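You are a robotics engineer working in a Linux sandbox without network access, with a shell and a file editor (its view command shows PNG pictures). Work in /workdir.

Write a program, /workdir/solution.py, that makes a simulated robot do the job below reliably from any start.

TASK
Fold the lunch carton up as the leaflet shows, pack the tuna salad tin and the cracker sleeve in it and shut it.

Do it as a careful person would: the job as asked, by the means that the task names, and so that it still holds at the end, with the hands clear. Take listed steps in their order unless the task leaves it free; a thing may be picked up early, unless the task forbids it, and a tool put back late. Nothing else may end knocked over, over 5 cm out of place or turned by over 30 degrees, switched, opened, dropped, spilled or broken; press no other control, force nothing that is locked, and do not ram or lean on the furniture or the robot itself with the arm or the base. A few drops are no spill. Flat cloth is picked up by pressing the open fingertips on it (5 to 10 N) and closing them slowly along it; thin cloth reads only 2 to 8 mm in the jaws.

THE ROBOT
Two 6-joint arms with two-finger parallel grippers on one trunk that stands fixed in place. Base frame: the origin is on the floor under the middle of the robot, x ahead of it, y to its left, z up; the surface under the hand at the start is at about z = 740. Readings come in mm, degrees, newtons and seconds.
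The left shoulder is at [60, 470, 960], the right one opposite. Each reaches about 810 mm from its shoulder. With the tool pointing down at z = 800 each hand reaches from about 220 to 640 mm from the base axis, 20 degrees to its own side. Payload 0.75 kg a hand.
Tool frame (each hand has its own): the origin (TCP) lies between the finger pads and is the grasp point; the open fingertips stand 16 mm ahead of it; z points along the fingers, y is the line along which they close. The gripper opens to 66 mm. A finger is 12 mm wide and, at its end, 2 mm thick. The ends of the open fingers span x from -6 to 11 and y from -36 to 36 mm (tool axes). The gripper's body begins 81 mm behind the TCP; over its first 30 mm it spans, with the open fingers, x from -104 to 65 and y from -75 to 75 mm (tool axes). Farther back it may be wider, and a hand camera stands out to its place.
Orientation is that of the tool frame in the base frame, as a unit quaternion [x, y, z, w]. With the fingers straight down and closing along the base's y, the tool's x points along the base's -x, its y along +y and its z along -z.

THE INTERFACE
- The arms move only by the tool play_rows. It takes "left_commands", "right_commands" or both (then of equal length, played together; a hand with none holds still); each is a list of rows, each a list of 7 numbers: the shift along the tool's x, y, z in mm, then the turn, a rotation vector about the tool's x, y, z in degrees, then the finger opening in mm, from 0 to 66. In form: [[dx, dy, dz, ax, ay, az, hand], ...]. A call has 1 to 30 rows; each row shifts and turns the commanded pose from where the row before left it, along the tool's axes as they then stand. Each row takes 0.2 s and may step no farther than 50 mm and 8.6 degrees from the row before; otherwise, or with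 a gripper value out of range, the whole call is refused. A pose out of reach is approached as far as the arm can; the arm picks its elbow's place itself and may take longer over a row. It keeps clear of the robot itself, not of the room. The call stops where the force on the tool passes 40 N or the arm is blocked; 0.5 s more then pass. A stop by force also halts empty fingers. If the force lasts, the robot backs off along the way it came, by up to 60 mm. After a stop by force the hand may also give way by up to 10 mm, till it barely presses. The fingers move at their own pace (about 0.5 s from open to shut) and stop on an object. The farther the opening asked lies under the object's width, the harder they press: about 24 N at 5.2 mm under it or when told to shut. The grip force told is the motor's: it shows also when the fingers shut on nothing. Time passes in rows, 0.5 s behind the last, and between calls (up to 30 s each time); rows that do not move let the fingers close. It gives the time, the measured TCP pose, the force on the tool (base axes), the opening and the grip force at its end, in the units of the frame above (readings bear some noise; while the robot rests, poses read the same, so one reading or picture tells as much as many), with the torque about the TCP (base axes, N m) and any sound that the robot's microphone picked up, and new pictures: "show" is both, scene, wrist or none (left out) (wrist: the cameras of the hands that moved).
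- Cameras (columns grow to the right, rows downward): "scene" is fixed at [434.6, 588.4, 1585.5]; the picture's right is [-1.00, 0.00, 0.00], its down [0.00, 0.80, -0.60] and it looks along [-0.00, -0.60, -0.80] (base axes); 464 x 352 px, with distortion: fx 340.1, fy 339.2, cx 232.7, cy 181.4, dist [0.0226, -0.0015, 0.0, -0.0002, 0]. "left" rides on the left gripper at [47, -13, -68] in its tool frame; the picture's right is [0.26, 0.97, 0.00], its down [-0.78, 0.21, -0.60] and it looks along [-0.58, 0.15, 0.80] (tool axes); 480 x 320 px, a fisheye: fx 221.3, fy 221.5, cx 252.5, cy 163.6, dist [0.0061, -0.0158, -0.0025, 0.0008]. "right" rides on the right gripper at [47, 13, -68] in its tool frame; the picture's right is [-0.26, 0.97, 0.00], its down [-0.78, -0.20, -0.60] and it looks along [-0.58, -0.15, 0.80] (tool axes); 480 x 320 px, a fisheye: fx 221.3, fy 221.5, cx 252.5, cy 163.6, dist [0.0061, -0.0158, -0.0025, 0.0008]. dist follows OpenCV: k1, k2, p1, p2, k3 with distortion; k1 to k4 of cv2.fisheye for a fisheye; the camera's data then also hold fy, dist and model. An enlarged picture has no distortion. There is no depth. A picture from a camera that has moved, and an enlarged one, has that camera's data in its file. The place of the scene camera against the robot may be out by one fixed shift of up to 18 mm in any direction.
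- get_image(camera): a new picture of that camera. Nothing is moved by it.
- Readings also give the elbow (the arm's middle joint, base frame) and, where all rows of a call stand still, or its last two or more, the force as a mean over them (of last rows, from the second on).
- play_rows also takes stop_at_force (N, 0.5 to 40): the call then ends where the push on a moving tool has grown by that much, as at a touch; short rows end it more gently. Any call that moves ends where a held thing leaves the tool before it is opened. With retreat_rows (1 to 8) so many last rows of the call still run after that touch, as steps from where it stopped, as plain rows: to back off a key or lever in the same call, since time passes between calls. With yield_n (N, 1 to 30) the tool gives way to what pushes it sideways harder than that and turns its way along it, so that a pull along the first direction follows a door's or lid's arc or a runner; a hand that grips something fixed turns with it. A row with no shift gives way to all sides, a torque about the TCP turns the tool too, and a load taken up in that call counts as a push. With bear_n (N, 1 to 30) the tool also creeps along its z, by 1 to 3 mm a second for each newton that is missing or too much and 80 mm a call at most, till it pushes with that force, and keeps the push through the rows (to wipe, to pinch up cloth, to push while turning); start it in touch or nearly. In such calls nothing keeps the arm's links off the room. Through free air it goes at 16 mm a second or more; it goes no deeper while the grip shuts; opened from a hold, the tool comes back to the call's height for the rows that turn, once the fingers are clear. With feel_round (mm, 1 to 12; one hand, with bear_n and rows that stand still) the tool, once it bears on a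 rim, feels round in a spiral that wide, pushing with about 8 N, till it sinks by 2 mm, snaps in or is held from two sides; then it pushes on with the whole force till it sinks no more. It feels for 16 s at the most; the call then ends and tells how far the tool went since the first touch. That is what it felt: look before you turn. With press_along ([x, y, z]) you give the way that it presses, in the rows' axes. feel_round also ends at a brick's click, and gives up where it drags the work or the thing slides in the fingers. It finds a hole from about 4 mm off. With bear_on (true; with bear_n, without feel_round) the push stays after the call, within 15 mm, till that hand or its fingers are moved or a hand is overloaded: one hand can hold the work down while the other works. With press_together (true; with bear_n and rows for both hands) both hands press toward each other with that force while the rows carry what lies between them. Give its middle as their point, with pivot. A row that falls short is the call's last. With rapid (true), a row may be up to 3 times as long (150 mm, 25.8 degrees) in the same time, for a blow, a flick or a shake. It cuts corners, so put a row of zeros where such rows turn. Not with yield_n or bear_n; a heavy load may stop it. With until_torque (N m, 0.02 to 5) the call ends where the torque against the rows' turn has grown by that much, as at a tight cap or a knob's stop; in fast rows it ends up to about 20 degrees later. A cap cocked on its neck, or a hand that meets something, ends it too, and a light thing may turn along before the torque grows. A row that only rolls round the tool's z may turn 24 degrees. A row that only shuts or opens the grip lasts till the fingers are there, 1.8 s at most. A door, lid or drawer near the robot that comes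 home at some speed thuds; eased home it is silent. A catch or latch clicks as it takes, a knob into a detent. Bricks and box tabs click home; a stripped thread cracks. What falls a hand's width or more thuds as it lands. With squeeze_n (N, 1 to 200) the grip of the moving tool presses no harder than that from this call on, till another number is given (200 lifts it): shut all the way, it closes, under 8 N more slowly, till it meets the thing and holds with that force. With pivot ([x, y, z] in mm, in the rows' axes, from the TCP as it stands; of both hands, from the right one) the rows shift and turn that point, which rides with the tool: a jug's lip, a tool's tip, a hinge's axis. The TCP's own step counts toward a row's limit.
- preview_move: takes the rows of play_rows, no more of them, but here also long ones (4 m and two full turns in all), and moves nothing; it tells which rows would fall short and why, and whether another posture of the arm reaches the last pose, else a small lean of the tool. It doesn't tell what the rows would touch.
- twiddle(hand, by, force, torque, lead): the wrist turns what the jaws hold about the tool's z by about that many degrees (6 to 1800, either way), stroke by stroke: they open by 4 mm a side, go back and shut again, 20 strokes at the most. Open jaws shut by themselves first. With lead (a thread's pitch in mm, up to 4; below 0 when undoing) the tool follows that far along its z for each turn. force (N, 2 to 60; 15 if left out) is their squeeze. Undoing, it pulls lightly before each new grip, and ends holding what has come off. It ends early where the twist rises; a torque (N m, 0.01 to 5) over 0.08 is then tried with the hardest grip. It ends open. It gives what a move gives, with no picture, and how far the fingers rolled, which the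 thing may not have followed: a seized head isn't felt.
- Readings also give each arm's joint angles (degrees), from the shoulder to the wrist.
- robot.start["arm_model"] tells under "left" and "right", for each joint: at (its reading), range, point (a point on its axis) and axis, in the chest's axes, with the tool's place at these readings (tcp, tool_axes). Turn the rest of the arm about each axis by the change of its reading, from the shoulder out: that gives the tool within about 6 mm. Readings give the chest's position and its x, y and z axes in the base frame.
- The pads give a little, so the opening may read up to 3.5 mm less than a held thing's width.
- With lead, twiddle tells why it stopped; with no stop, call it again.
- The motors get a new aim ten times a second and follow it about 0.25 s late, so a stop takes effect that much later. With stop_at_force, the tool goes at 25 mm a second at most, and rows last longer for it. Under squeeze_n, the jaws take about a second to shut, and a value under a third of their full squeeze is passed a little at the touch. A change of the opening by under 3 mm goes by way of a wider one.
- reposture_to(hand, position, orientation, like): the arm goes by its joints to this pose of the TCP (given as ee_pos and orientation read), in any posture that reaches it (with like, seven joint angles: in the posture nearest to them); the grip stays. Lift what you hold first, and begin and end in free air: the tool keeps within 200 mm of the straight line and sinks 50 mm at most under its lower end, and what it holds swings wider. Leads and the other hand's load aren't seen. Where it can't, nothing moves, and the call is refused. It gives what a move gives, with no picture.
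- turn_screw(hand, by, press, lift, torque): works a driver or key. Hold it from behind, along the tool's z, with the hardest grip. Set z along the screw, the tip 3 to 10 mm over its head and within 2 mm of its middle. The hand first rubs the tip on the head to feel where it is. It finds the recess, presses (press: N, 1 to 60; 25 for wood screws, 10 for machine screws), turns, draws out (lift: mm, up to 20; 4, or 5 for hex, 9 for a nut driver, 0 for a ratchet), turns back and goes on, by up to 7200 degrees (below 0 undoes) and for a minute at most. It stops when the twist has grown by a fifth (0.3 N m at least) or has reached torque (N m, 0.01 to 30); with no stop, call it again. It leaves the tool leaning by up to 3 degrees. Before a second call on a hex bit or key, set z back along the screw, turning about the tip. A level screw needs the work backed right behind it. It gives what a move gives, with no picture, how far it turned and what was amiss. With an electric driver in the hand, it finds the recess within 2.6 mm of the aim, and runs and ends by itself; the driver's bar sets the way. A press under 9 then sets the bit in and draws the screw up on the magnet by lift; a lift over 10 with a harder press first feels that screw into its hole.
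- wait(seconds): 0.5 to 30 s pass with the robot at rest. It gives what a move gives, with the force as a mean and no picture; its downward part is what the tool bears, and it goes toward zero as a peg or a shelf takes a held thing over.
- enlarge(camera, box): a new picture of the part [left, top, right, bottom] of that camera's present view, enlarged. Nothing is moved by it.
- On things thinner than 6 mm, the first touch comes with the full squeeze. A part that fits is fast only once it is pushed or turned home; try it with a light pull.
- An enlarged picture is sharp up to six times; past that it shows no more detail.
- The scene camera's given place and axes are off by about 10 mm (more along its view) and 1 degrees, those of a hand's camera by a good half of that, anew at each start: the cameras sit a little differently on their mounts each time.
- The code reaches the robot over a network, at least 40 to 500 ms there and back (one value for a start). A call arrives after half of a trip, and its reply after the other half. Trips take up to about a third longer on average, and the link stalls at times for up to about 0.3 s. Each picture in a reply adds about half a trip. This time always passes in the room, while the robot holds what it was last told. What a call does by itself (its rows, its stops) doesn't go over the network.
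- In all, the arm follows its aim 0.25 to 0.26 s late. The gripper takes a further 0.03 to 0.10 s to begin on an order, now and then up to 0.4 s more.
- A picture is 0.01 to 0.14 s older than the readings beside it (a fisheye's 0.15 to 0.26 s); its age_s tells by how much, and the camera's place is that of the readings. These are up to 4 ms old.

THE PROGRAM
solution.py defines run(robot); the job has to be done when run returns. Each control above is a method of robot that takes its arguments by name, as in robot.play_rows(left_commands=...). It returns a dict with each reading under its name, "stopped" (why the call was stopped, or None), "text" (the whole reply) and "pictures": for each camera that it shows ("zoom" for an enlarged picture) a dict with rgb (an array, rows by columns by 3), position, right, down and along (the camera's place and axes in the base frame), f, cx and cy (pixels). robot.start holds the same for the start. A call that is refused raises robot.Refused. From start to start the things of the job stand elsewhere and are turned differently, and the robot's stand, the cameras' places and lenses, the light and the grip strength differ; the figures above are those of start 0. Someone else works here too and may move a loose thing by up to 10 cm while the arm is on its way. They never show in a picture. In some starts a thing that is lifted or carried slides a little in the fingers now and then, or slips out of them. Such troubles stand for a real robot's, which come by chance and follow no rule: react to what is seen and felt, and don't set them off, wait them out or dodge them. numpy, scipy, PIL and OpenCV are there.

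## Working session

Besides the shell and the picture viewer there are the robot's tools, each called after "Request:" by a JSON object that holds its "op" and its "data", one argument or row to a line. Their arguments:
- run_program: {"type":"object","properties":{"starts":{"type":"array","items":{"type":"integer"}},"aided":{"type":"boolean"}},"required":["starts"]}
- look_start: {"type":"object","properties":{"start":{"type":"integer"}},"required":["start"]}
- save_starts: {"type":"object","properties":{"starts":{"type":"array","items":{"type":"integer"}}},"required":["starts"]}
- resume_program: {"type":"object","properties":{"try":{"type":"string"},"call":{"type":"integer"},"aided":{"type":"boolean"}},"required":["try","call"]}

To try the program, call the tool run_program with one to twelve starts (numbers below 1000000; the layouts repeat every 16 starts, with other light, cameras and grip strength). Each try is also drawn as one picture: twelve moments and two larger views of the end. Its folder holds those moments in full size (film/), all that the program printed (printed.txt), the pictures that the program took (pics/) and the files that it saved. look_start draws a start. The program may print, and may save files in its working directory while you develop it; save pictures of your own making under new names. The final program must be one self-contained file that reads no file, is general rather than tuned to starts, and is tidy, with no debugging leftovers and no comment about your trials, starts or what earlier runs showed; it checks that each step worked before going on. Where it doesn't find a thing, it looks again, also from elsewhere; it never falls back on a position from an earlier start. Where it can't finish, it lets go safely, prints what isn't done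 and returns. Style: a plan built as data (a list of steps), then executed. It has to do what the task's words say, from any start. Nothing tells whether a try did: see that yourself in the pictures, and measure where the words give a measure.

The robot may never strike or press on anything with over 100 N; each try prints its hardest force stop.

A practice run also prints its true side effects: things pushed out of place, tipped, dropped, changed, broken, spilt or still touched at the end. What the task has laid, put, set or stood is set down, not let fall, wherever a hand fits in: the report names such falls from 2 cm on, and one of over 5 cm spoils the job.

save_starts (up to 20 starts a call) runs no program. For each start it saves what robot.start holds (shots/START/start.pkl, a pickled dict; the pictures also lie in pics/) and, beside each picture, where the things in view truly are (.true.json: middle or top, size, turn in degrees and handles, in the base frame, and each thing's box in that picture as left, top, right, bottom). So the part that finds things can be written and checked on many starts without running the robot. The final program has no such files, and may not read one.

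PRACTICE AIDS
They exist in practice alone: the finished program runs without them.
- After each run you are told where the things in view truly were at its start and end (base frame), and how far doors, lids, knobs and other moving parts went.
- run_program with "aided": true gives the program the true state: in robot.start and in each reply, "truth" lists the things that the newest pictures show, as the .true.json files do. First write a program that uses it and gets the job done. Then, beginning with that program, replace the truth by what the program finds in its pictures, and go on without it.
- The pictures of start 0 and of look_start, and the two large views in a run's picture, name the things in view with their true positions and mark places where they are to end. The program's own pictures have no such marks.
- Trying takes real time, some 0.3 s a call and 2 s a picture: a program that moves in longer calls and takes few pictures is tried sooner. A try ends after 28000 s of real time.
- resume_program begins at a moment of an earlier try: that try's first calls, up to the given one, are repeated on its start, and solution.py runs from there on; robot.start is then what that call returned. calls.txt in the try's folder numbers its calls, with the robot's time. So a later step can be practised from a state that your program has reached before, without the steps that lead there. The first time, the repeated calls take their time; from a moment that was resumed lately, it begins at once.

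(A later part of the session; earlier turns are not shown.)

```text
truly, at the end (base frame, mm): lunch carton middle [344.0, 22.0, 741.0], turned -90.0 degrees; tuna salad tin middle [343.0, -6.0, 752.0], turned 1.0 degrees; lunch carton inside top [348.0, 22.0, 743.0], turned -90.0 degrees; cracker sleeve middle [343.0, 46.0, 752.0], turned -179.0 degrees; lunch carton right wall top middle [344.0, -58.0, 804.0], turned to 94.8 degrees (shut 90.0, open 0.0); lunch carton left wall top middle [345.0, 102.0, 804.0], turned to 94.2 degrees (shut 90.0, open 0.0); lunch carton right lid wing middle [346.0, -49.0, 779.0], turned to 91.9 degrees (shut 90.0, open 0.0); lunch carton right outer wall middle [344.0, -61.0, 773.0], turned to 89.6 degrees (shut 90.0, open 0.0); lunch carton left lid wing middle [347.0, 93.0, 779.0], turned to 91.7 degrees (shut 90.0, open 0.0); lunch carton right inner wall middle [344.0, -54.0, 773.0], turned to 84.6 degrees (shut 90.0, open 0.0); lunch carton right front ear middle [315.0, -58.0, 773.0], turned to 89.4 degrees (shut 90.0, open 0.0); lunch carton left outer wall middle [345.0, 106.0, 773.0], turned to 89.6 degrees (shut 90.0, open 0.0); lunch carton left inner wall middle [345.0, 98.0, 773.0], turned to 85.1 degrees (shut 90.0, open 0.0); lunch carton right back ear middle [371.0, -58.0, 771.0], turned to 89.4 degrees (shut 90.0, open 0.0); lunch carton left front ear middle [316.0, 102.0, 773.0], turned to 89.4 degrees (shut 90.0, open 0.0); lunch carton left back ear middle [372.0, 102.0, 771.0], turned to 89.4 degrees (shut 90.0, open 0.0)
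truly, parts that move: lunch carton left back ear turns from 90 (shut) to 0 (open) degrees: 0 at the start, -12.9 to 133 on the way, 89.4 at the end; lunch carton left outer wall turns from 90 (shut) to 0 (open) degrees: -0 at the start, -0.1 to 90.5 on the way, 89.6 at the end; lunch carton left wall top turns from 90 (shut) to 0 (open) degrees: -0 at the start, -0 to 94.9 on the way, 94.2 at the end; lunch carton left lid wing turns from 90 (shut) to 0 (open) degrees: 0 at the start, -0.7 to 172 on the way, 91.7 at the end; lunch carton left inner wall turns from 90 (shut) to 0 (open) degrees: -0 at the start, -0 to 104.2 on the way, 85.1 at the end; lunch carton back wall turns from 90 (shut) to 0 (open) degrees: -0 at the start, -0.1 to 142.4 on the way, 91.2 at the end; lunch carton lid turns from 90 (shut) to 0 (open) degrees: -0 at the start, -5.1 to 91.6 on the way, 91.6 at the end; lunch carton left front ear turns from 90 (shut) to 0 (open) degrees: -0 at the start, -27.9 to 172 on the way, 89.4 at the end
The carton is folded, packed and shut.

start 103: the program ran to its end; ended at 1134 s after 619 calls; force stops 0; side effects: none; picture: runs/096_start103/film.png
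truly, at the start (base frame, mm): lunch carton middle [328.0, 26.0, 741.0], turned -85.0 degrees; tuna salad tin middle [354.0, 321.0, 749.0], turned -72.0 degrees; lunch carton inside top [332.0, 26.0, 743.0], turned -85.0 degrees; cracker sleeve middle [329.0, -301.0, 749.0], turned -79.0 degrees; lunch carton left outer wall middle [318.0, 140.0, 741.0], turned to -0.0 degrees (shut 90.0, open 0.0); lunch carton left wall top middle [315.0, 175.0, 741.0], turned to -0.0 degrees (shut 90.0, open 0.0); lunch carton right wall top middle [341.0, -124.0, 741.0], turned to -0.0 degrees (shut 90.0, open 0.0); lunch carton right inner wall middle [343.0, -157.0, 741.0], turned to -0.0 degrees (shut 90.0, open 0.0); lunch carton right outer wall middle [338.0, -89.0, 741.0], turned to -0.0 degrees (shut 90.0, open 0.0); lunch carton left inner wall middle [312.0, 209.0, 741.0], turned to -0.0 degrees (shut 90.0, open 0.0); lunch carton left back ear middle [397.0, 133.0, 741.0], turned to 0.0 degrees (shut 90.0, open 0.0); lunch carton left front ear middle [240.0, 120.0, 741.0], turned to -0.0 degrees (shut 90.0, open 0.0); lunch carton right front ear middle [258.0, -82.0, 741.0], turned to -0.0 degrees (shut 90.0, open 0.0); lunch carton right back ear middle [415.0, -68.0, 741.0], turned to 0.0 degrees (shut 90.0, open 0.0); lunch carton back wall middle [408.0, 33.0, 741.0], turned to -0.0 degrees (shut 90.0, open 0.0); lunch carton front wall middle [248.0, 19.0, 741.0], turned to 0.0 degrees (shut 90.0, open 0.0)
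truly, at the end (base frame, mm): lunch carton middle [344.0, 21.0, 741.0], turned -91.0 degrees; tuna salad tin middle [346.0, -8.0, 752.0], turned 0.0 degrees; lunch carton inside top [348.0, 21.0, 743.0], turned -91.0 degrees; cracker sleeve middle [346.0, 43.0, 752.0], turned -179.0 degrees; lunch carton left wall top middle [345.0, 101.0, 804.0], turned to 93.8 degrees (shut 90.0, open 0.0); lunch carton right wall top middle [343.0, -59.0, 804.0], turned to 94.5 degrees (shut 90.0, open 0.0); lunch carton left lid wing middle [347.0, 92.0, 779.0], turned to 92.0 degrees (shut 90.0, open 0.0); lunch carton left outer wall middle [345.0, 105.0, 773.0], turned to 89.6 degrees (shut 90.0, open 0.0); lunch carton left inner wall middle [345.0, 97.0, 773.0], turned to 85.5 degrees (shut 90.0, open 0.0); lunch carton right lid wing middle [345.0, -50.0, 779.0], turned to 92.3 degrees (shut 90.0, open 0.0); lunch carton right outer wall middle [343.0, -62.0, 773.0], turned to 89.6 degrees (shut 90.0, open 0.0); lunch carton right inner wall middle [343.0, -55.0, 773.0], turned to 84.9 degrees (shut 90.0, open 0.0); lunch carton right front ear middle [314.0, -59.0, 773.0], turned to 89.4 degrees (shut 90.0, open 0.0); lunch carton right back ear middle [370.0, -59.0, 771.0], turned to 89.4 degrees (shut 90.0, open 0.0); lunch carton lid middle [344.0, 21.0, 802.0], turned to 91.6 degrees (shut 90.0, open 0.0); lunch carton tuck flap middle [298.0, 22.0, 772.0], turned to 87.9 degrees (shut 90.0, open 0.0)
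truly, parts that move: lunch carton left outer wall turns from 90 (shut) to 0 (open) degrees: -0 at the start, -0.1 to 90.5 on the way, 89.6 at the end; lunch carton left wall top turns from 90 (shut) to 0 (open) degrees: -0 at the start, -0.1 to 94.8 on the way, 93.8 at the end; lunch carton right wall top turns from 90 (shut) to 0 (open) degrees: -0 at the start, -0 to 95.5 on the way, 94.5 at the end; lunch carton right inner wall turns from 90 (shut) to 0 (open) degrees: -0 at the start, -0 to 112.4 on the way, 84.9 at the end; lunch carton right outer wall turns from 90 (shut) to 0 (open) degrees: -0 at the start, -0.2 to 90.5 on the way, 89.6 at the end; lunch carton left inner wall turns from 90 (shut) to 0 (open) degrees: -0 at the start, -0.1 to 112.3 on the way, 85.5 at the end; lunch carton left back ear turns from 90 (shut) to 0 (open) degrees: 0 at the start, -10.8 to 135.1 on the way, 89.4 at the end; lunch carton left front ear turns from 90 (shut) to 0 (open) degrees: -0 at the start, -28 to 172 on the way, 89.4 at the end
Trying to pack the tuna salad tin: the tuna salad tin wasn't where it had been seen
The carton is folded, packed and shut.

start 104: the program ran to its end; ended at 1185 s after 592 calls; force stops 0; side effects: none; picture: runs/096_start104/film.png
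truly, at the start (base frame, mm): lunch carton middle [327.0, 14.0, 741.0], turned -73.0 degrees; tuna salad tin middle [432.0, 310.0, 749.0], turned -106.0 degrees; lunch carton inside top [331.0, 15.0, 743.0], turned -73.0 degrees; cracker sleeve middle [308.0, -285.0, 749.0], turned -82.0 degrees; lunch carton left back ear middle [373.0, 134.0, 741.0], turned to 0.0 degrees (shut 90.0, open 0.0); lunch carton left lid wing middle [451.0, 151.0, 741.0], turned to 0.0 degrees (shut 90.0, open 0.0); lunch carton left wall top middle [283.0, 157.0, 741.0], turned to -0.0 degrees (shut 90.0, open 0.0); lunch carton left inner wall middle [273.0, 190.0, 741.0], turned to -0.0 degrees (shut 90.0, open 0.0); lunch carton left outer wall middle [293.0, 124.0, 741.0], turned to -0.0 degrees (shut 90.0, open 0.0); lunch carton back wall middle [404.0, 37.0, 741.0], turned to -0.0 degrees (shut 90.0, open 0.0); lunch carton right wall top middle [370.0, -129.0, 741.0], turned to -0.0 degrees (shut 90.0, open 0.0); lunch carton right inner wall middle [380.0, -162.0, 741.0], turned to -0.0 degrees (shut 90.0, open 0.0); lunch carton right front ear middle [281.0, -106.0, 741.0], turned to -0.0 degrees (shut 90.0, open 0.0); lunch carton lid middle [479.0, 60.0, 741.0], turned to -0.0 degrees (shut 90.0, open 0.0); lunch carton right outer wall middle [360.0, -96.0, 741.0], turned to -0.0 degrees (shut 90.0, open 0.0); lunch carton left front ear middle [222.0, 88.0, 741.0], turned to -0.0 degrees (shut 90.0, open 0.0)
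truly, at the end (base frame, mm): lunch carton middle [355.0, 15.0, 741.0], turned -91.0 degrees; tuna salad tin middle [357.0, -15.0, 752.0], turned -1.0 degrees; lunch carton inside top [359.0, 15.0, 743.0], turned -91.0 degrees; cracker sleeve middle [356.0, 39.0, 752.0], turned 180.0 degrees; lunch carton right wall top middle [354.0, -65.0, 804.0], turned to 94.8 degrees (shut 90.0, open 0.0); lunch carton left wall top middle [356.0, 96.0, 804.0], turned to 93.6 degrees (shut 90.0, open 0.0); lunch carton right lid wing middle [356.0, -55.0, 779.0], turned to 93.2 degrees (shut 90.0, open 0.0); lunch carton left lid wing middle [357.0, 86.0, 779.0], turned to 93.9 degrees (shut 90.0, open 0.0); lunch carton right outer wall middle [354.0, -68.0, 773.0], turned to 89.6 degrees (shut 90.0, open 0.0); lunch carton left outer wall middle [356.0, 99.0, 773.0], turned to 89.6 degrees (shut 90.0, open 0.0); lunch carton right inner wall middle [354.0, -61.0, 773.0], turned to 84.6 degrees (shut 90.0, open 0.0); lunch carton right front ear middle [325.0, -64.0, 772.0], turned to 89.4 degrees (shut 90.0, open 0.0); lunch carton left inner wall middle [355.0, 92.0, 773.0], turned to 85.8 degrees (shut 90.0, open 0.0); lunch carton left front ear middle [327.0, 96.0, 772.0], turned to 89.4 degrees (shut 90.0, open 0.0); lunch carton right back ear middle [381.0, -65.0, 771.0], turned to 89.4 degrees (shut 90.0, open 0.0); lunch carton left back ear middle [382.0, 95.0, 771.0], turned to 89.4 degrees (shut 90.0, open 0.0)
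truly, parts that move: lunch carton left back ear turns from 90 (shut) to 0 (open) degrees: 0 at the start, -28.7 to 134.8 on the way, 89.4 at the end; lunch carton left lid wing turns from 90 (shut) to 0 (open) degrees: 0 at the start, -0.3 to 172 on the way, 93.9 at the end; lunch carton left wall top turns from 90 (shut) to 0 (open) degrees: -0 at the start, -0 to 94.3 on the way, 93.6 at the end; lunch carton left inner wall turns from 90 (shut) to 0 (open) degrees: -0 at the start, -0.1 to 113.8 on the way, 85.8 at the end; lunch carton left outer wall turns from 90 (shut) to 0 (open) degrees: -0 at the start, -0.1 to 90.5 on the way, 89.6 at the end; lunch carton back wall turns from 90 (shut) to 0 (open) degrees: -0 at the start, -0 to 148.5 on the way, 91.2 at the end; lunch carton right wall top turns from 90 (shut) to 0 (open) degrees: -0 at the start, -0 to 98.1 on the way, 94.8 at the end; lunch carton right inner wall turns from 90 (shut) to 0 (open) degrees: -0 at the start, -0 to 112.8 on the way, 84.6 at the end
The carton is folded, packed and shut.

start 105: the program ran to its end; ended at 1105 s after 599 calls; force stops 0; side effects: none; picture: runs/096_start105/film.png
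truly, at the start (base frame, mm): lunch carton middle [368.0, 89.0, 741.0], turned -123.0 degrees; tuna salad tin middle [379.0, 353.0, 749.0], turned -112.0 degrees; lunch carton inside top [372.0, 87.0, 743.0], turned -123.0 degrees; cracker sleeve middle [370.0, -192.0, 749.0], turned -124.0 degrees; lunch carton left front ear middle [358.0, 217.0, 741.0], turned to -0.0 degrees (shut 90.0, open 0.0); lunch carton left wall top middle [451.0, 214.0, 741.0], turned to -0.0 degrees (shut 90.0, open 0.0); lunch carton left inner wall middle [470.0, 242.0, 741.0], turned to -0.0 degrees (shut 90.0, open 0.0); lunch carton left outer wall middle [432.0, 185.0, 741.0], turned to -0.0 degrees (shut 90.0, open 0.0); lunch carton right inner wall middle [267.0, -64.0, 741.0], turned to -0.0 degrees (shut 90.0, open 0.0); lunch carton right wall top middle [286.0, -36.0, 741.0], turned to -0.0 degrees (shut 90.0, open 0.0); lunch carton front wall middle [302.0, 133.0, 741.0], turned to 0.0 degrees (shut 90.0, open 0.0); lunch carton right outer wall middle [305.0, -7.0, 741.0], turned to -0.0 degrees (shut 90.0, open 0.0); lunch carton right back ear middle [378.0, -39.0, 741.0], turned to 0.0 degrees (shut 90.0, open 0.0); lunch carton left back ear middle [490.0, 130.0, 741.0], turned to 0.0 degrees (shut 90.0, open 0.0); lunch carton right front ear middle [247.0, 48.0, 741.0], turned to -0.0 degrees (shut 90.0, open 0.0); lunch carton right lid wing middle [449.0, -78.0, 741.0], turned to 0.0 degrees (shut 90.0, open 0.0)
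truly, at the end (base frame, mm): lunch carton middle [343.0, 21.0, 741.0], turned -92.0 degrees; tuna salad tin middle [344.0, -7.0, 752.0], turned -4.0 degrees; lunch carton inside top [347.0, 21.0, 743.0], turned -92.0 degrees; cracker sleeve middle [344.0, 47.0, 752.0], turned 178.0 degrees; lunch carton right wall top middle [341.0, -59.0, 804.0], turned to 94.6 degrees (shut 90.0, open 0.0); lunch carton left wall top middle [346.0, 101.0, 804.0], turned to 93.9 degrees (shut 90.0, open 0.0); lunch carton right lid wing middle [343.0, -50.0, 779.0], turned to 93.6 degrees (shut 90.0, open 0.0); lunch carton right outer wall middle [341.0, -63.0, 773.0], turned to 89.6 degrees (shut 90.0, open 0.0); lunch carton left lid wing middle [347.0, 92.0, 779.0], turned to 93.0 degrees (shut 90.0, open 0.0); lunch carton left outer wall middle [346.0, 104.0, 773.0], turned to 89.6 degrees (shut 90.0, open 0.0); lunch carton right inner wall middle [341.0, -55.0, 773.0], turned to 84.7 degrees (shut 90.0, open 0.0); lunch carton right front ear middle [312.0, -58.0, 772.0], turned to 89.4 degrees (shut 90.0, open 0.0); lunch carton left inner wall middle [346.0, 97.0, 773.0], turned to 85.4 degrees (shut 90.0, open 0.0); lunch carton left front ear middle [317.0, 102.0, 772.0], turned to 89.4 degrees (shut 90.0, open 0.0); lunch carton right back ear middle [368.0, -60.0, 771.0], turned to 89.4 degrees (shut 90.0, open 0.0); lunch carton left back ear middle [373.0, 100.0, 771.0], turned to 89.4 degrees (shut 90.0, open 0.0)
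truly, parts that move: lunch carton left front ear turns from 90 (shut) to 0 (open) degrees: -0 at the start, -19.4 to 172 on the way, 89.4 at the end; lunch carton left wall top turns from 90 (shut) to 0 (open) degrees: -0 at the start, -0 to 94.9 on the way, 93.9 at the end; lunch carton left inner wall turns from 90 (shut) to 0 (open) degrees: -0 at the start, -0 to 110.8 on the way, 85.4 at the end; lunch carton left outer wall turns from 90 (shut) to 0 (open) degrees: -0 at the start, -0 to 90.5 on the way, 89.6 at the end; lunch carton right inner wall turns from 90 (shut) to 0 (open) degrees: -0 at the start, -0 to 112.9 on the way, 84.7 at the end; lunch carton right wall top turns from 90 (shut) to 0 (open) degrees: -0 at the start, -0 to 95.3 on the way, 94.6 at the end; lunch carton front wall turns from 90 (shut) to 0 (open) degrees: 0 at the start, 0 to 143.4 on the way, 87.2 at the end; lunch carton right outer wall turns from 90 (shut) to 0 (open) degrees: -0 at the start, -0.1 to 90.5 on the way, 89.6 at the end
The carton is folded, packed and shut.

start 106: the program ran to its end; ended at 1185 s after 597 calls; force stops 0; side effects: none; picture: runs/096_start106/film.png
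truly, at the start (base frame, mm): lunch carton middle [356.0, 26.0, 741.0], turned -64.0 degrees; tuna salad tin middle [414.0, 329.0, 749.0], turned -94.0 degrees; lunch carton inside top [360.0, 28.0, 743.0], turned -64.0 degrees; cracker sleeve middle [376.0, -317.0, 749.0], turned -121.0 degrees; lunch carton left outer wall middle [305.0, 129.0, 741.0], turned to -0.0 degrees (shut 90.0, open 0.0); lunch carton left wall top middle [290.0, 160.0, 741.0], turned to -0.0 degrees (shut 90.0, open 0.0); lunch carton left back ear middle [382.0, 152.0, 741.0], turned to 0.0 degrees (shut 90.0, open 0.0); lunch carton left inner wall middle [275.0, 191.0, 741.0], turned to -0.0 degrees (shut 90.0, open 0.0); lunch carton left front ear middle [241.0, 82.0, 741.0], turned to -0.0 degrees (shut 90.0, open 0.0); lunch carton back wall middle [429.0, 62.0, 741.0], turned to -0.0 degrees (shut 90.0, open 0.0); lunch carton left lid wing middle [457.0, 182.0, 741.0], turned to 0.0 degrees (shut 90.0, open 0.0); lunch carton front wall middle [285.0, -10.0, 741.0], turned to 0.0 degrees (shut 90.0, open 0.0); lunch carton lid middle [499.0, 97.0, 741.0], turned to -0.0 degrees (shut 90.0, open 0.0); lunch carton right front ear middle [331.0, -100.0, 741.0], turned to -0.0 degrees (shut 90.0, open 0.0); lunch carton right back ear middle [472.0, -30.0, 741.0], turned to 0.0 degrees (shut 90.0, open 0.0); lunch carton right outer wall middle [408.0, -77.0, 741.0], turned to -0.0 degrees (shut 90.0, open 0.0)
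truly, at the end (base frame, mm): lunch carton middle [345.0, 17.0, 741.0], turned -91.0 degrees; tuna salad tin middle [345.0, -15.0, 752.0], turned -2.0 degrees; lunch carton inside top [349.0, 17.0, 743.0], turned -91.0 degrees; lunch carton right wall top middle [343.0, -63.0, 804.0], turned to 94.8 degrees (shut 90.0, open 0.0); lunch carton left wall top middle [347.0, 97.0, 804.0], turned to 93.4 degrees (shut 90.0, open 0.0); lunch carton right lid wing middle [345.0, -54.0, 779.0], turned to 93.3 degrees (shut 90.0, open 0.0); lunch carton right outer wall middle [343.0, -67.0, 773.0], turned to 89.6 degrees (shut 90.0, open 0.0); lunch carton left lid wing middle [348.0, 88.0, 779.0], turned to 92.7 degrees (shut 90.0, open 0.0); lunch carton left outer wall middle [347.0, 100.0, 773.0], turned to 89.6 degrees (shut 90.0, open 0.0); lunch carton right inner wall middle [343.0, -59.0, 773.0], turned to 84.6 degrees (shut 90.0, open 0.0); lunch carton right front ear middle [313.0, -62.0, 773.0], turned to 89.4 degrees (shut 90.0, open 0.0); lunch carton left inner wall middle [346.0, 93.0, 773.0], turned to 86.0 degrees (shut 90.0, open 0.0); lunch carton left front ear middle [317.0, 98.0, 773.0], turned to 89.4 degrees (shut 90.0, open 0.0); lunch carton right back ear middle [370.0, -64.0, 771.0], turned to 89.4 degrees (shut 90.0, open 0.0); lunch carton left back ear middle [374.0, 96.0, 771.0], turned to 89.4 degrees (shut 90.0, open 0.0); lunch carton lid middle [345.0, 17.0, 802.0], turned to 91.6 degrees (shut 90.0, open 0.0)
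truly, parts that move: lunch carton left outer wall turns from 90 (shut) to 0 (open) degrees: -0 at the start, -0 to 90.5 on the way, 89.6 at the end; lunch carton left wall top turns from 90 (shut) to 0 (open) degrees: -0 at the start, -0 to 94.1 on the way, 93.4 at the end; lunch carton left back ear turns from 90 (shut) to 0 (open) degrees: 0 at the start, -18.6 to 136.7 on the way, 89.4 at the end; lunch carton left inner wall turns from 90 (shut) to 0 (open) degrees: -0 at the start, -0 to 111.4 on the way, 86 at the end; lunch carton left front ear turns from 90 (shut) to 0 (open) degrees: -0 at the start, -28.6 to 172 on the way, 89.4 at the end; lunch carton back wall turns from 90 (shut) to 0 (open) degrees: -0 at the start, -0.2 to 144.5 on the way, 91.2 at the end; lunch carton left lid wing turns from 90 (shut) to 0 (open) degrees: 0 at the start, -1.4 to 172 on the way, 92.7 at the end; lunch carton front wall turns from 90 (shut) to 0 (open) degrees: 0 at the start, 0 to 147.2 on the way, 86.2 at the end
The carton is folded, packed and shut.

start 107: the program ran to its end; ended at 1311 s after 616 calls; force stops 0; side effects: none; picture: runs/096_start107/film.png
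truly, at the start (base frame, mm): lunch carton middle [387.0, 8.0, 741.0], turned -61.0 degrees; tuna salad tin middle [414.0, 342.0, 749.0], turned -111.0 degrees; lunch carton inside top [390.0, 10.0, 743.0], turned -61.0 degrees; cracker sleeve middle [336.0, -300.0, 749.0], turned -117.0 degrees; lunch carton left wall top middle [314.0, 139.0, 741.0], turned to -0.0 degrees (shut 90.0, open 0.0); lunch carton left outer wall middle [331.0, 109.0, 741.0], turned to -0.0 degrees (shut 90.0, open 0.0); lunch carton left inner wall middle [298.0, 169.0, 741.0], turned to -0.0 degrees (shut 90.0, open 0.0); lunch carton left back ear middle [407.0, 135.0, 741.0], turned to 0.0 degrees (shut 90.0, open 0.0); lunch carton left front ear middle [269.0, 58.0, 741.0], turned to -0.0 degrees (shut 90.0, open 0.0); lunch carton front wall middle [317.0, -31.0, 741.0], turned to 0.0 degrees (shut 90.0, open 0.0); lunch carton right front ear middle [367.0, -119.0, 741.0], turned to -0.0 degrees (shut 90.0, open 0.0); lunch carton left lid wing middle [480.0, 168.0, 741.0], turned to 0.0 degrees (shut 90.0, open 0.0); lunch carton back wall middle [457.0, 47.0, 741.0], turned to -0.0 degrees (shut 90.0, open 0.0); lunch carton right outer wall middle [443.0, -92.0, 741.0], turned to -0.0 degrees (shut 90.0, open 0.0); lunch carton right wall top middle [460.0, -123.0, 741.0], turned to -0.0 degrees (shut 90.0, open 0.0); lunch carton lid middle [526.0, 86.0, 741.0], turned to -0.0 degrees (shut 90.0, open 0.0)
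truly, at the end (base frame, mm): lunch carton middle [350.0, 21.0, 741.0], turned -91.0 degrees; tuna salad tin middle [350.0, -8.0, 752.0], turned -2.0 degrees; cracker sleeve middle [352.0, 45.0, 752.0], turned 178.0 degrees; lunch carton right wall top middle [348.0, -59.0, 804.0], turned to 94.8 degrees (shut 90.0, open 0.0); lunch carton left wall top middle [352.0, 101.0, 804.0], turned to 93.9 degrees (shut 90.0, open 0.0); lunch carton right lid wing middle [350.0, -49.0, 779.0], turned to 94.1 degrees (shut 90.0, open 0.0); lunch carton right outer wall middle [348.0, -63.0, 773.0], turned to 89.6 degrees (shut 90.0, open 0.0); lunch carton left lid wing middle [353.0, 91.0, 779.0], turned to 93.8 degrees (shut 90.0, open 0.0); lunch carton left outer wall middle [352.0, 104.0, 773.0], turned to 89.6 degrees (shut 90.0, open 0.0); lunch carton right inner wall middle [348.0, -55.0, 773.0], turned to 84.6 degrees (shut 90.0, open 0.0); lunch carton left inner wall middle [352.0, 97.0, 773.0], turned to 85.4 degrees (shut 90.0, open 0.0); lunch carton right front ear middle [319.0, -59.0, 772.0], turned to 89.4 degrees (shut 90.0, open 0.0); lunch carton left front ear middle [323.0, 102.0, 772.0], turned to 89.4 degrees (shut 90.0, open 0.0); lunch carton right back ear middle [375.0, -60.0, 771.0], turned to 89.4 degrees (shut 90.0, open 0.0); lunch carton lid middle [350.0, 21.0, 802.0], turned to 91.6 degrees (shut 90.0, open 0.0); lunch carton tuck flap middle [303.0, 22.0, 772.0], turned to 88.0 degrees (shut 90.0, open 0.0)
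truly, parts that move: lunch carton left wall top turns from 90 (shut) to 0 (open) degrees: -0 at the start, -0 to 94.9 on the way, 93.9 at the end; lunch carton left outer wall turns from 90 (shut) to 0 (open) degrees: -0 at the start, -0 to 90.5 on the way, 89.6 at the end; lunch carton left inner wall turns from 90 (shut) to 0 (open) degrees: -0 at the start, -0.1 to 110.9 on the way, 85.4 at the end; lunch carton left back ear turns from 90 (shut) to 0 (open) degrees: 0 at the start, -10.4 to 135.6 on the way, 89.4 at the end; lunch carton left front ear turns from 90 (shut) to 0 (open) degrees: -0 at the start, -27.1 to 172 on the way, 89.4 at the end; lunch carton front wall turns from 90 (shut) to 0 (open) degrees: 0 at the start, 0 to 146.1 on the way, 87.6 at the end; lunch carton right front ear turns from 90 (shut) to 0 (open) degrees: -0 at the start, -27.1 to 172 on the way, 89.4 at the end; lunch carton left lid wing turns from 90 (shut) to 0 (open) degrees: 0 at the start, -1.1 to 172 on the way, 93.8 at the end
The carton is folded, packed and shut.

start 108: the program ran to its end; ended at 1194 s after 597 calls; force stops 0; side effects: none; picture: runs/096_start108/film.png
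truly, at the start (base frame, mm): lunch carton middle [332.0, 22.0, 741.0], turned -89.0 degrees; tuna salad tin middle [349.0, 327.0, 749.0], turned -101.0 degrees; lunch carton inside top [336.0, 22.0, 743.0], turned -89.0 degrees; cracker sleeve middle [406.0, -263.0, 749.0], turned -94.0 degrees; lunch carton right wall top middle [334.0, -128.0, 741.0], turned to -0.0 degrees (shut 90.0, open 0.0); lunch carton right outer wall middle [333.0, -93.0, 741.0], turned to -0.0 degrees (shut 90.0, open 0.0); lunch carton right inner wall middle [334.0, -162.0, 741.0], turned to -0.0 degrees (shut 90.0, open 0.0); lunch carton right front ear middle [254.0, -81.0, 741.0], turned to -0.0 degrees (shut 90.0, open 0.0); lunch carton right back ear middle [412.0, -78.0, 741.0], turned to 0.0 degrees (shut 90.0, open 0.0); lunch carton left inner wall middle [329.0, 206.0, 741.0], turned to -0.0 degrees (shut 90.0, open 0.0); lunch carton front wall middle [252.0, 21.0, 741.0], turned to 0.0 degrees (shut 90.0, open 0.0); lunch carton left wall top middle [330.0, 172.0, 741.0], turned to -0.0 degrees (shut 90.0, open 0.0); lunch carton back wall middle [412.0, 23.0, 741.0], turned to -0.0 degrees (shut 90.0, open 0.0); lunch carton left back ear middle [409.0, 124.0, 741.0], turned to 0.0 degrees (shut 90.0, open 0.0); lunch carton right lid wing middle [492.0, -71.0, 741.0], turned to 0.0 degrees (shut 90.0, open 0.0); lunch carton left outer wall middle [330.0, 137.0, 741.0], turned to -0.0 degrees (shut 90.0, open 0.0)
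truly, at the end (base frame, mm): lunch carton middle [345.0, 18.0, 741.0], turned -91.0 degrees; tuna salad tin middle [348.0, -14.0, 752.0], turned -2.0 degrees; lunch carton inside top [349.0, 18.0, 743.0], turned -91.0 degrees; cracker sleeve middle [345.0, 44.0, 752.0], turned 180.0 degrees; lunch carton right wall top middle [344.0, -63.0, 804.0], turned to 94.7 degrees (shut 90.0, open 0.0); lunch carton left wall top middle [346.0, 98.0, 804.0], turned to 93.6 degrees (shut 90.0, open 0.0); lunch carton right lid wing middle [346.0, -53.0, 779.0], turned to 93.2 degrees (shut 90.0, open 0.0); lunch carton right outer wall middle [344.0, -66.0, 773.0], turned to 89.6 degrees (shut 90.0, open 0.0); lunch carton right inner wall middle [344.0, -59.0, 773.0], turned to 84.6 degrees (shut 90.0, open 0.0); lunch carton right front ear middle [314.0, -62.0, 773.0], turned to 89.5 degrees (shut 90.0, open 0.0); lunch carton left lid wing middle [348.0, 88.0, 779.0], turned to 93.5 degrees (shut 90.0, open 0.0); lunch carton left outer wall middle [346.0, 101.0, 773.0], turned to 89.6 degrees (shut 90.0, open 0.0); lunch carton left inner wall middle [346.0, 94.0, 773.0], turned to 85.8 degrees (shut 90.0, open 0.0); lunch carton left front ear middle [316.0, 98.0, 773.0], turned to 89.4 degrees (shut 90.0, open 0.0); lunch carton right back ear middle [371.0, -63.0, 771.0], turned to 89.4 degrees (shut 90.0, open 0.0); lunch carton left back ear middle [373.0, 97.0, 771.0], turned to 89.4 degrees (shut 90.0, open 0.0)
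truly, parts that move: lunch carton right wall top turns from 90 (shut) to 0 (open) degrees: -0 at the start, -0.7 to 95 on the way, 94.7 at the end; lunch carton right outer wall turns from 90 (shut) to 0 (open) degrees: -0 at the start, -0.2 to 90.6 on the way, 89.6 at the end; lunch carton right inner wall turns from 90 (shut) to 0 (open) degrees: -0 at the start, -0.8 to 113.2 on the way, 84.6 at the end; lunch carton right front ear turns from 90 (shut) to 0 (open) degrees: -0 at the start, -25.3 to 172 on the way, 89.5 at the end; lunch carton right back ear turns from 90 (shut) to 0 (open) degrees: 0 at the start, -12.6 to 139.2 on the way, 89.4 at the end; lunch carton left inner wall turns from 90 (shut) to 0 (open) degrees: -0 at the start, -0 to 111.2 on the way, 85.8 at the end; lunch carton front wall turns from 90 (shut) to 0 (open) degrees: 0 at the start, 0 to 145.5 on the way, 85.3 at the end; lunch carton left wall top turns from 90 (shut) to 0 (open) degrees: -0 at the start, -0 to 94.5 on the way, 93.6 at the end
The carton is folded, packed and shut.

start 109: the program ran to its end; ended at 1180 s after 649 calls; force stops 0; side effects: none; picture: runs/096_start109/film.png
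truly, at the start (base frame, mm): lunch carton middle [369.0, 86.0, 741.0], turned -114.0 degrees; tuna salad tin middle [366.0, 323.0, 749.0], turned -61.0 degrees; lunch carton inside top [372.0, 85.0, 743.0], turned -114.0 degrees; cracker sleeve middle [440.0, -341.0, 749.0], turned -64.0 degrees; lunch carton left outer wall middle [416.0, 191.0, 741.0], turned to -0.0 degrees (shut 90.0, open 0.0); lunch carton left front ear middle [339.0, 211.0, 741.0], turned to -0.0 degrees (shut 90.0, open 0.0); lunch carton left wall top middle [431.0, 223.0, 741.0], turned to -0.0 degrees (shut 90.0, open 0.0); lunch carton left inner wall middle [445.0, 254.0, 741.0], turned to -0.0 degrees (shut 90.0, open 0.0); lunch carton front wall middle [296.0, 119.0, 741.0], turned to 0.0 degrees (shut 90.0, open 0.0); lunch carton left back ear middle [483.0, 146.0, 741.0], turned to 0.0 degrees (shut 90.0, open 0.0); lunch carton back wall middle [442.0, 53.0, 741.0], turned to -0.0 degrees (shut 90.0, open 0.0); lunch carton left lid wing middle [553.0, 107.0, 741.0], turned to 0.0 degrees (shut 90.0, open 0.0); lunch carton right front ear middle [255.0, 27.0, 741.0], turned to -0.0 degrees (shut 90.0, open 0.0); lunch carton right inner wall middle [293.0, -81.0, 741.0], turned to -0.0 degrees (shut 90.0, open 0.0); lunch carton right wall top middle [307.0, -50.0, 741.0], turned to -0.0 degrees (shut 90.0, open 0.0); lunch carton right outer wall middle [321.0, -18.0, 741.0], turned to -0.0 degrees (shut 90.0, open 0.0)
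truly, at the end (base frame, mm): lunch carton middle [352.0, 17.0, 741.0], turned -94.0 degrees; tuna salad tin middle [352.0, -10.0, 752.0], turned -4.0 degrees; lunch carton inside top [356.0, 17.0, 743.0], turned -94.0 degrees; cracker sleeve middle [354.0, 42.0, 752.0], turned 176.0 degrees; lunch carton right wall top middle [347.0, -63.0, 804.0], turned to 94.8 degrees (shut 90.0, open 0.0); lunch carton left wall top middle [357.0, 97.0, 804.0], turned to 93.5 degrees (shut 90.0, open 0.0); lunch carton right lid wing middle [349.0, -54.0, 779.0], turned to 92.1 degrees (shut 90.0, open 0.0); lunch carton right outer wall middle [347.0, -66.0, 773.0], turned to 89.6 degrees (shut 90.0, open 0.0); lunch carton left lid wing middle [358.0, 88.0, 779.0], turned to 92.2 degrees (shut 90.0, open 0.0); lunch carton left outer wall middle [357.0, 101.0, 773.0], turned to 89.6 degrees (shut 90.0, open 0.0); lunch carton right inner wall middle [347.0, -59.0, 773.0], turned to 84.6 degrees (shut 90.0, open 0.0); lunch carton right front ear middle [318.0, -61.0, 773.0], turned to 89.4 degrees (shut 90.0, open 0.0); lunch carton left inner wall middle [357.0, 94.0, 773.0], turned to 85.8 degrees (shut 90.0, open 0.0); lunch carton left front ear middle [327.0, 99.0, 773.0], turned to 89.4 degrees (shut 90.0, open 0.0); lunch carton right back ear middle [374.0, -64.0, 771.0], turned to 89.4 degrees (shut 90.0, open 0.0); lunch carton left back ear middle [384.0, 96.0, 771.0], turned to 89.4 degrees (shut 90.0, open 0.0)
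truly, parts that move: lunch carton left outer wall turns from 90 (shut) to 0 (open) degrees: -0 at the start, -0 to 90.5 on the way, 89.6 at the end; lunch carton left front ear turns from 90 (shut) to 0 (open) degrees: -0 at the start, -25.3 to 172 on the way, 89.4 at the end; lunch carton left wall top turns from 90 (shut) to 0 (open) degrees: -0 at the start, -0 to 94.3 on the way, 93.5 at the end; lunch carton left inner wall turns from 90 (shut) to 0 (open) degrees: -0 at the start, -0.1 to 113 on the way, 85.8 at the end; lunch carton front wall turns from 90 (shut) to 0 (open) degrees: 0 at the start, 0 to 145.5 on the way, 86.5 at the end; lunch carton left back ear turns from 90 (shut) to 0 (open) degrees: 0 at the start, -10.5 to 137.8 on the way, 89.4 at the end; lunch carton back wall turns from 90 (shut) to 0 (open) degrees: -0 at the start, -0 to 141.3 on the way, 91.2 at the end; lunch carton left lid wing turns from 90 (shut) to 0 (open) degrees: 0 at the start, -0.8 to 172 on the way, 92.2 at the end
Trying to pack the tuna salad tin: the tuna salad tin wasn't where it had been seen
The carton is folded, packed and shut.
```

```bash
cd /workdir; for d in runs/096*; do echo $d; cut -c1-160 $d/printed.txt; done
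```

```text
runs/096_start100
Trying to find the blank: the pictures of the flat blank don't agree
Trying to find the blank: the pictures of the flat blank don't agree
Trying to find the blank: the pictures of the flat blank don't agree
Trying to find the blank: the pictures of the flat blank don't agree
Trying to find the blank: the pictures of the flat blank don't agree
Not done: find the blank; square the blank; raise the front wall; raise the back wall; fold the left front ear in; fold the left back ear in; fold the right fro
runs/096_start101
Trying to raise the back wall: the back crease stands at 0 degrees
Trying to raise the back wall: the back crease stands at 0 degrees
Trying to raise the back wall: the back crease stands at -0 degrees
The carton is folded, packed and shut.
runs/096_start102
The carton is folded, packed and shut.
runs/096_start103
Trying to pack the tuna salad tin: the tuna salad tin wasn't where it had been seen
The carton is folded, packed and shut.
runs/096_start104
The carton is folded, packed and shut.
runs/096_start105
The carton is folded, packed and shut.
runs/096_start106
The carton is folded, packed and shut.
runs/096_start107
The carton is folded, packed and shut.
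runs/096_start108
The carton is folded, packed and shut.
runs/096_start109
Trying to pack the tuna salad tin: the tuna salad tin wasn't where it had been seen
The carton is folded, packed and shut.
```

```bash
cd /workdir; ls runs/096_start100 runs/096_start100/pics | head -60; cat runs/096_start100/printed.txt; wc -l src/*.py solution.py
```

```text
runs/096_start100:
calls.txt
film
film.png
pics
printed.txt
solution.py

runs/096_start100/pics:
000_left.json
000_left.png
000_right.json
000_right.png
000_scene.json
000_scene.png
004_zoom.json
004_zoom.png
009_left.json
009_left.png
012_left.json
012_left.png
017_left.json
017_left.png
021_left.json
021_left.png
025_left.json
025_left.png
028_left.json
028_left.png
032_left.json
032_left.png
036_left.json
036_left.png
039_left.json
039_left.png
043_left.json
043_left.png
048_right.json
048_right.png
052_right.json
052_right.png
056_right.json
056_right.png
060_right.json
060_right.png
064_right.json
064_right.png
068_right.json
068_right.png
072_right.json
072_right.png
076_right.json
076_right.png
080_right.json
080_right.png
083_right.json
083_right.png
087_right.json
087_right.png
091_right.json
Trying to find the blank: the pictures of the flat blank don't agree
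Trying to find the blank: the pictures of the flat blank don't agree
Trying to find the blank: the pictures of the flat blank don't agree
Trying to find the blank: the pictures of the flat blank don't agree
Trying to find the blank: the pictures of the flat blank don't agree
Not done: find the blank; square the blank; raise the front wall; raise the back wall; fold the left front ear in; fold the left back ear in; fold the right front ear in; fold the right back ear in; raise the right side wall; roll the right inner wall in; latch the right tab; raise the left side wall; roll the left inner wall in; latch the left tab; place the tray; pack the tuna salad tin; pack the cracker sleeve; fold the right lid wing; fold the left lid wing; fold the tuck flap; shut the lid
   104 src/a_geom.py
   130 src/b_carton.py
   354 src/c_vision.py
   207 src/d_motion.py
   765 src/e_steps.py
  1560 solution.py
  3120 total
```

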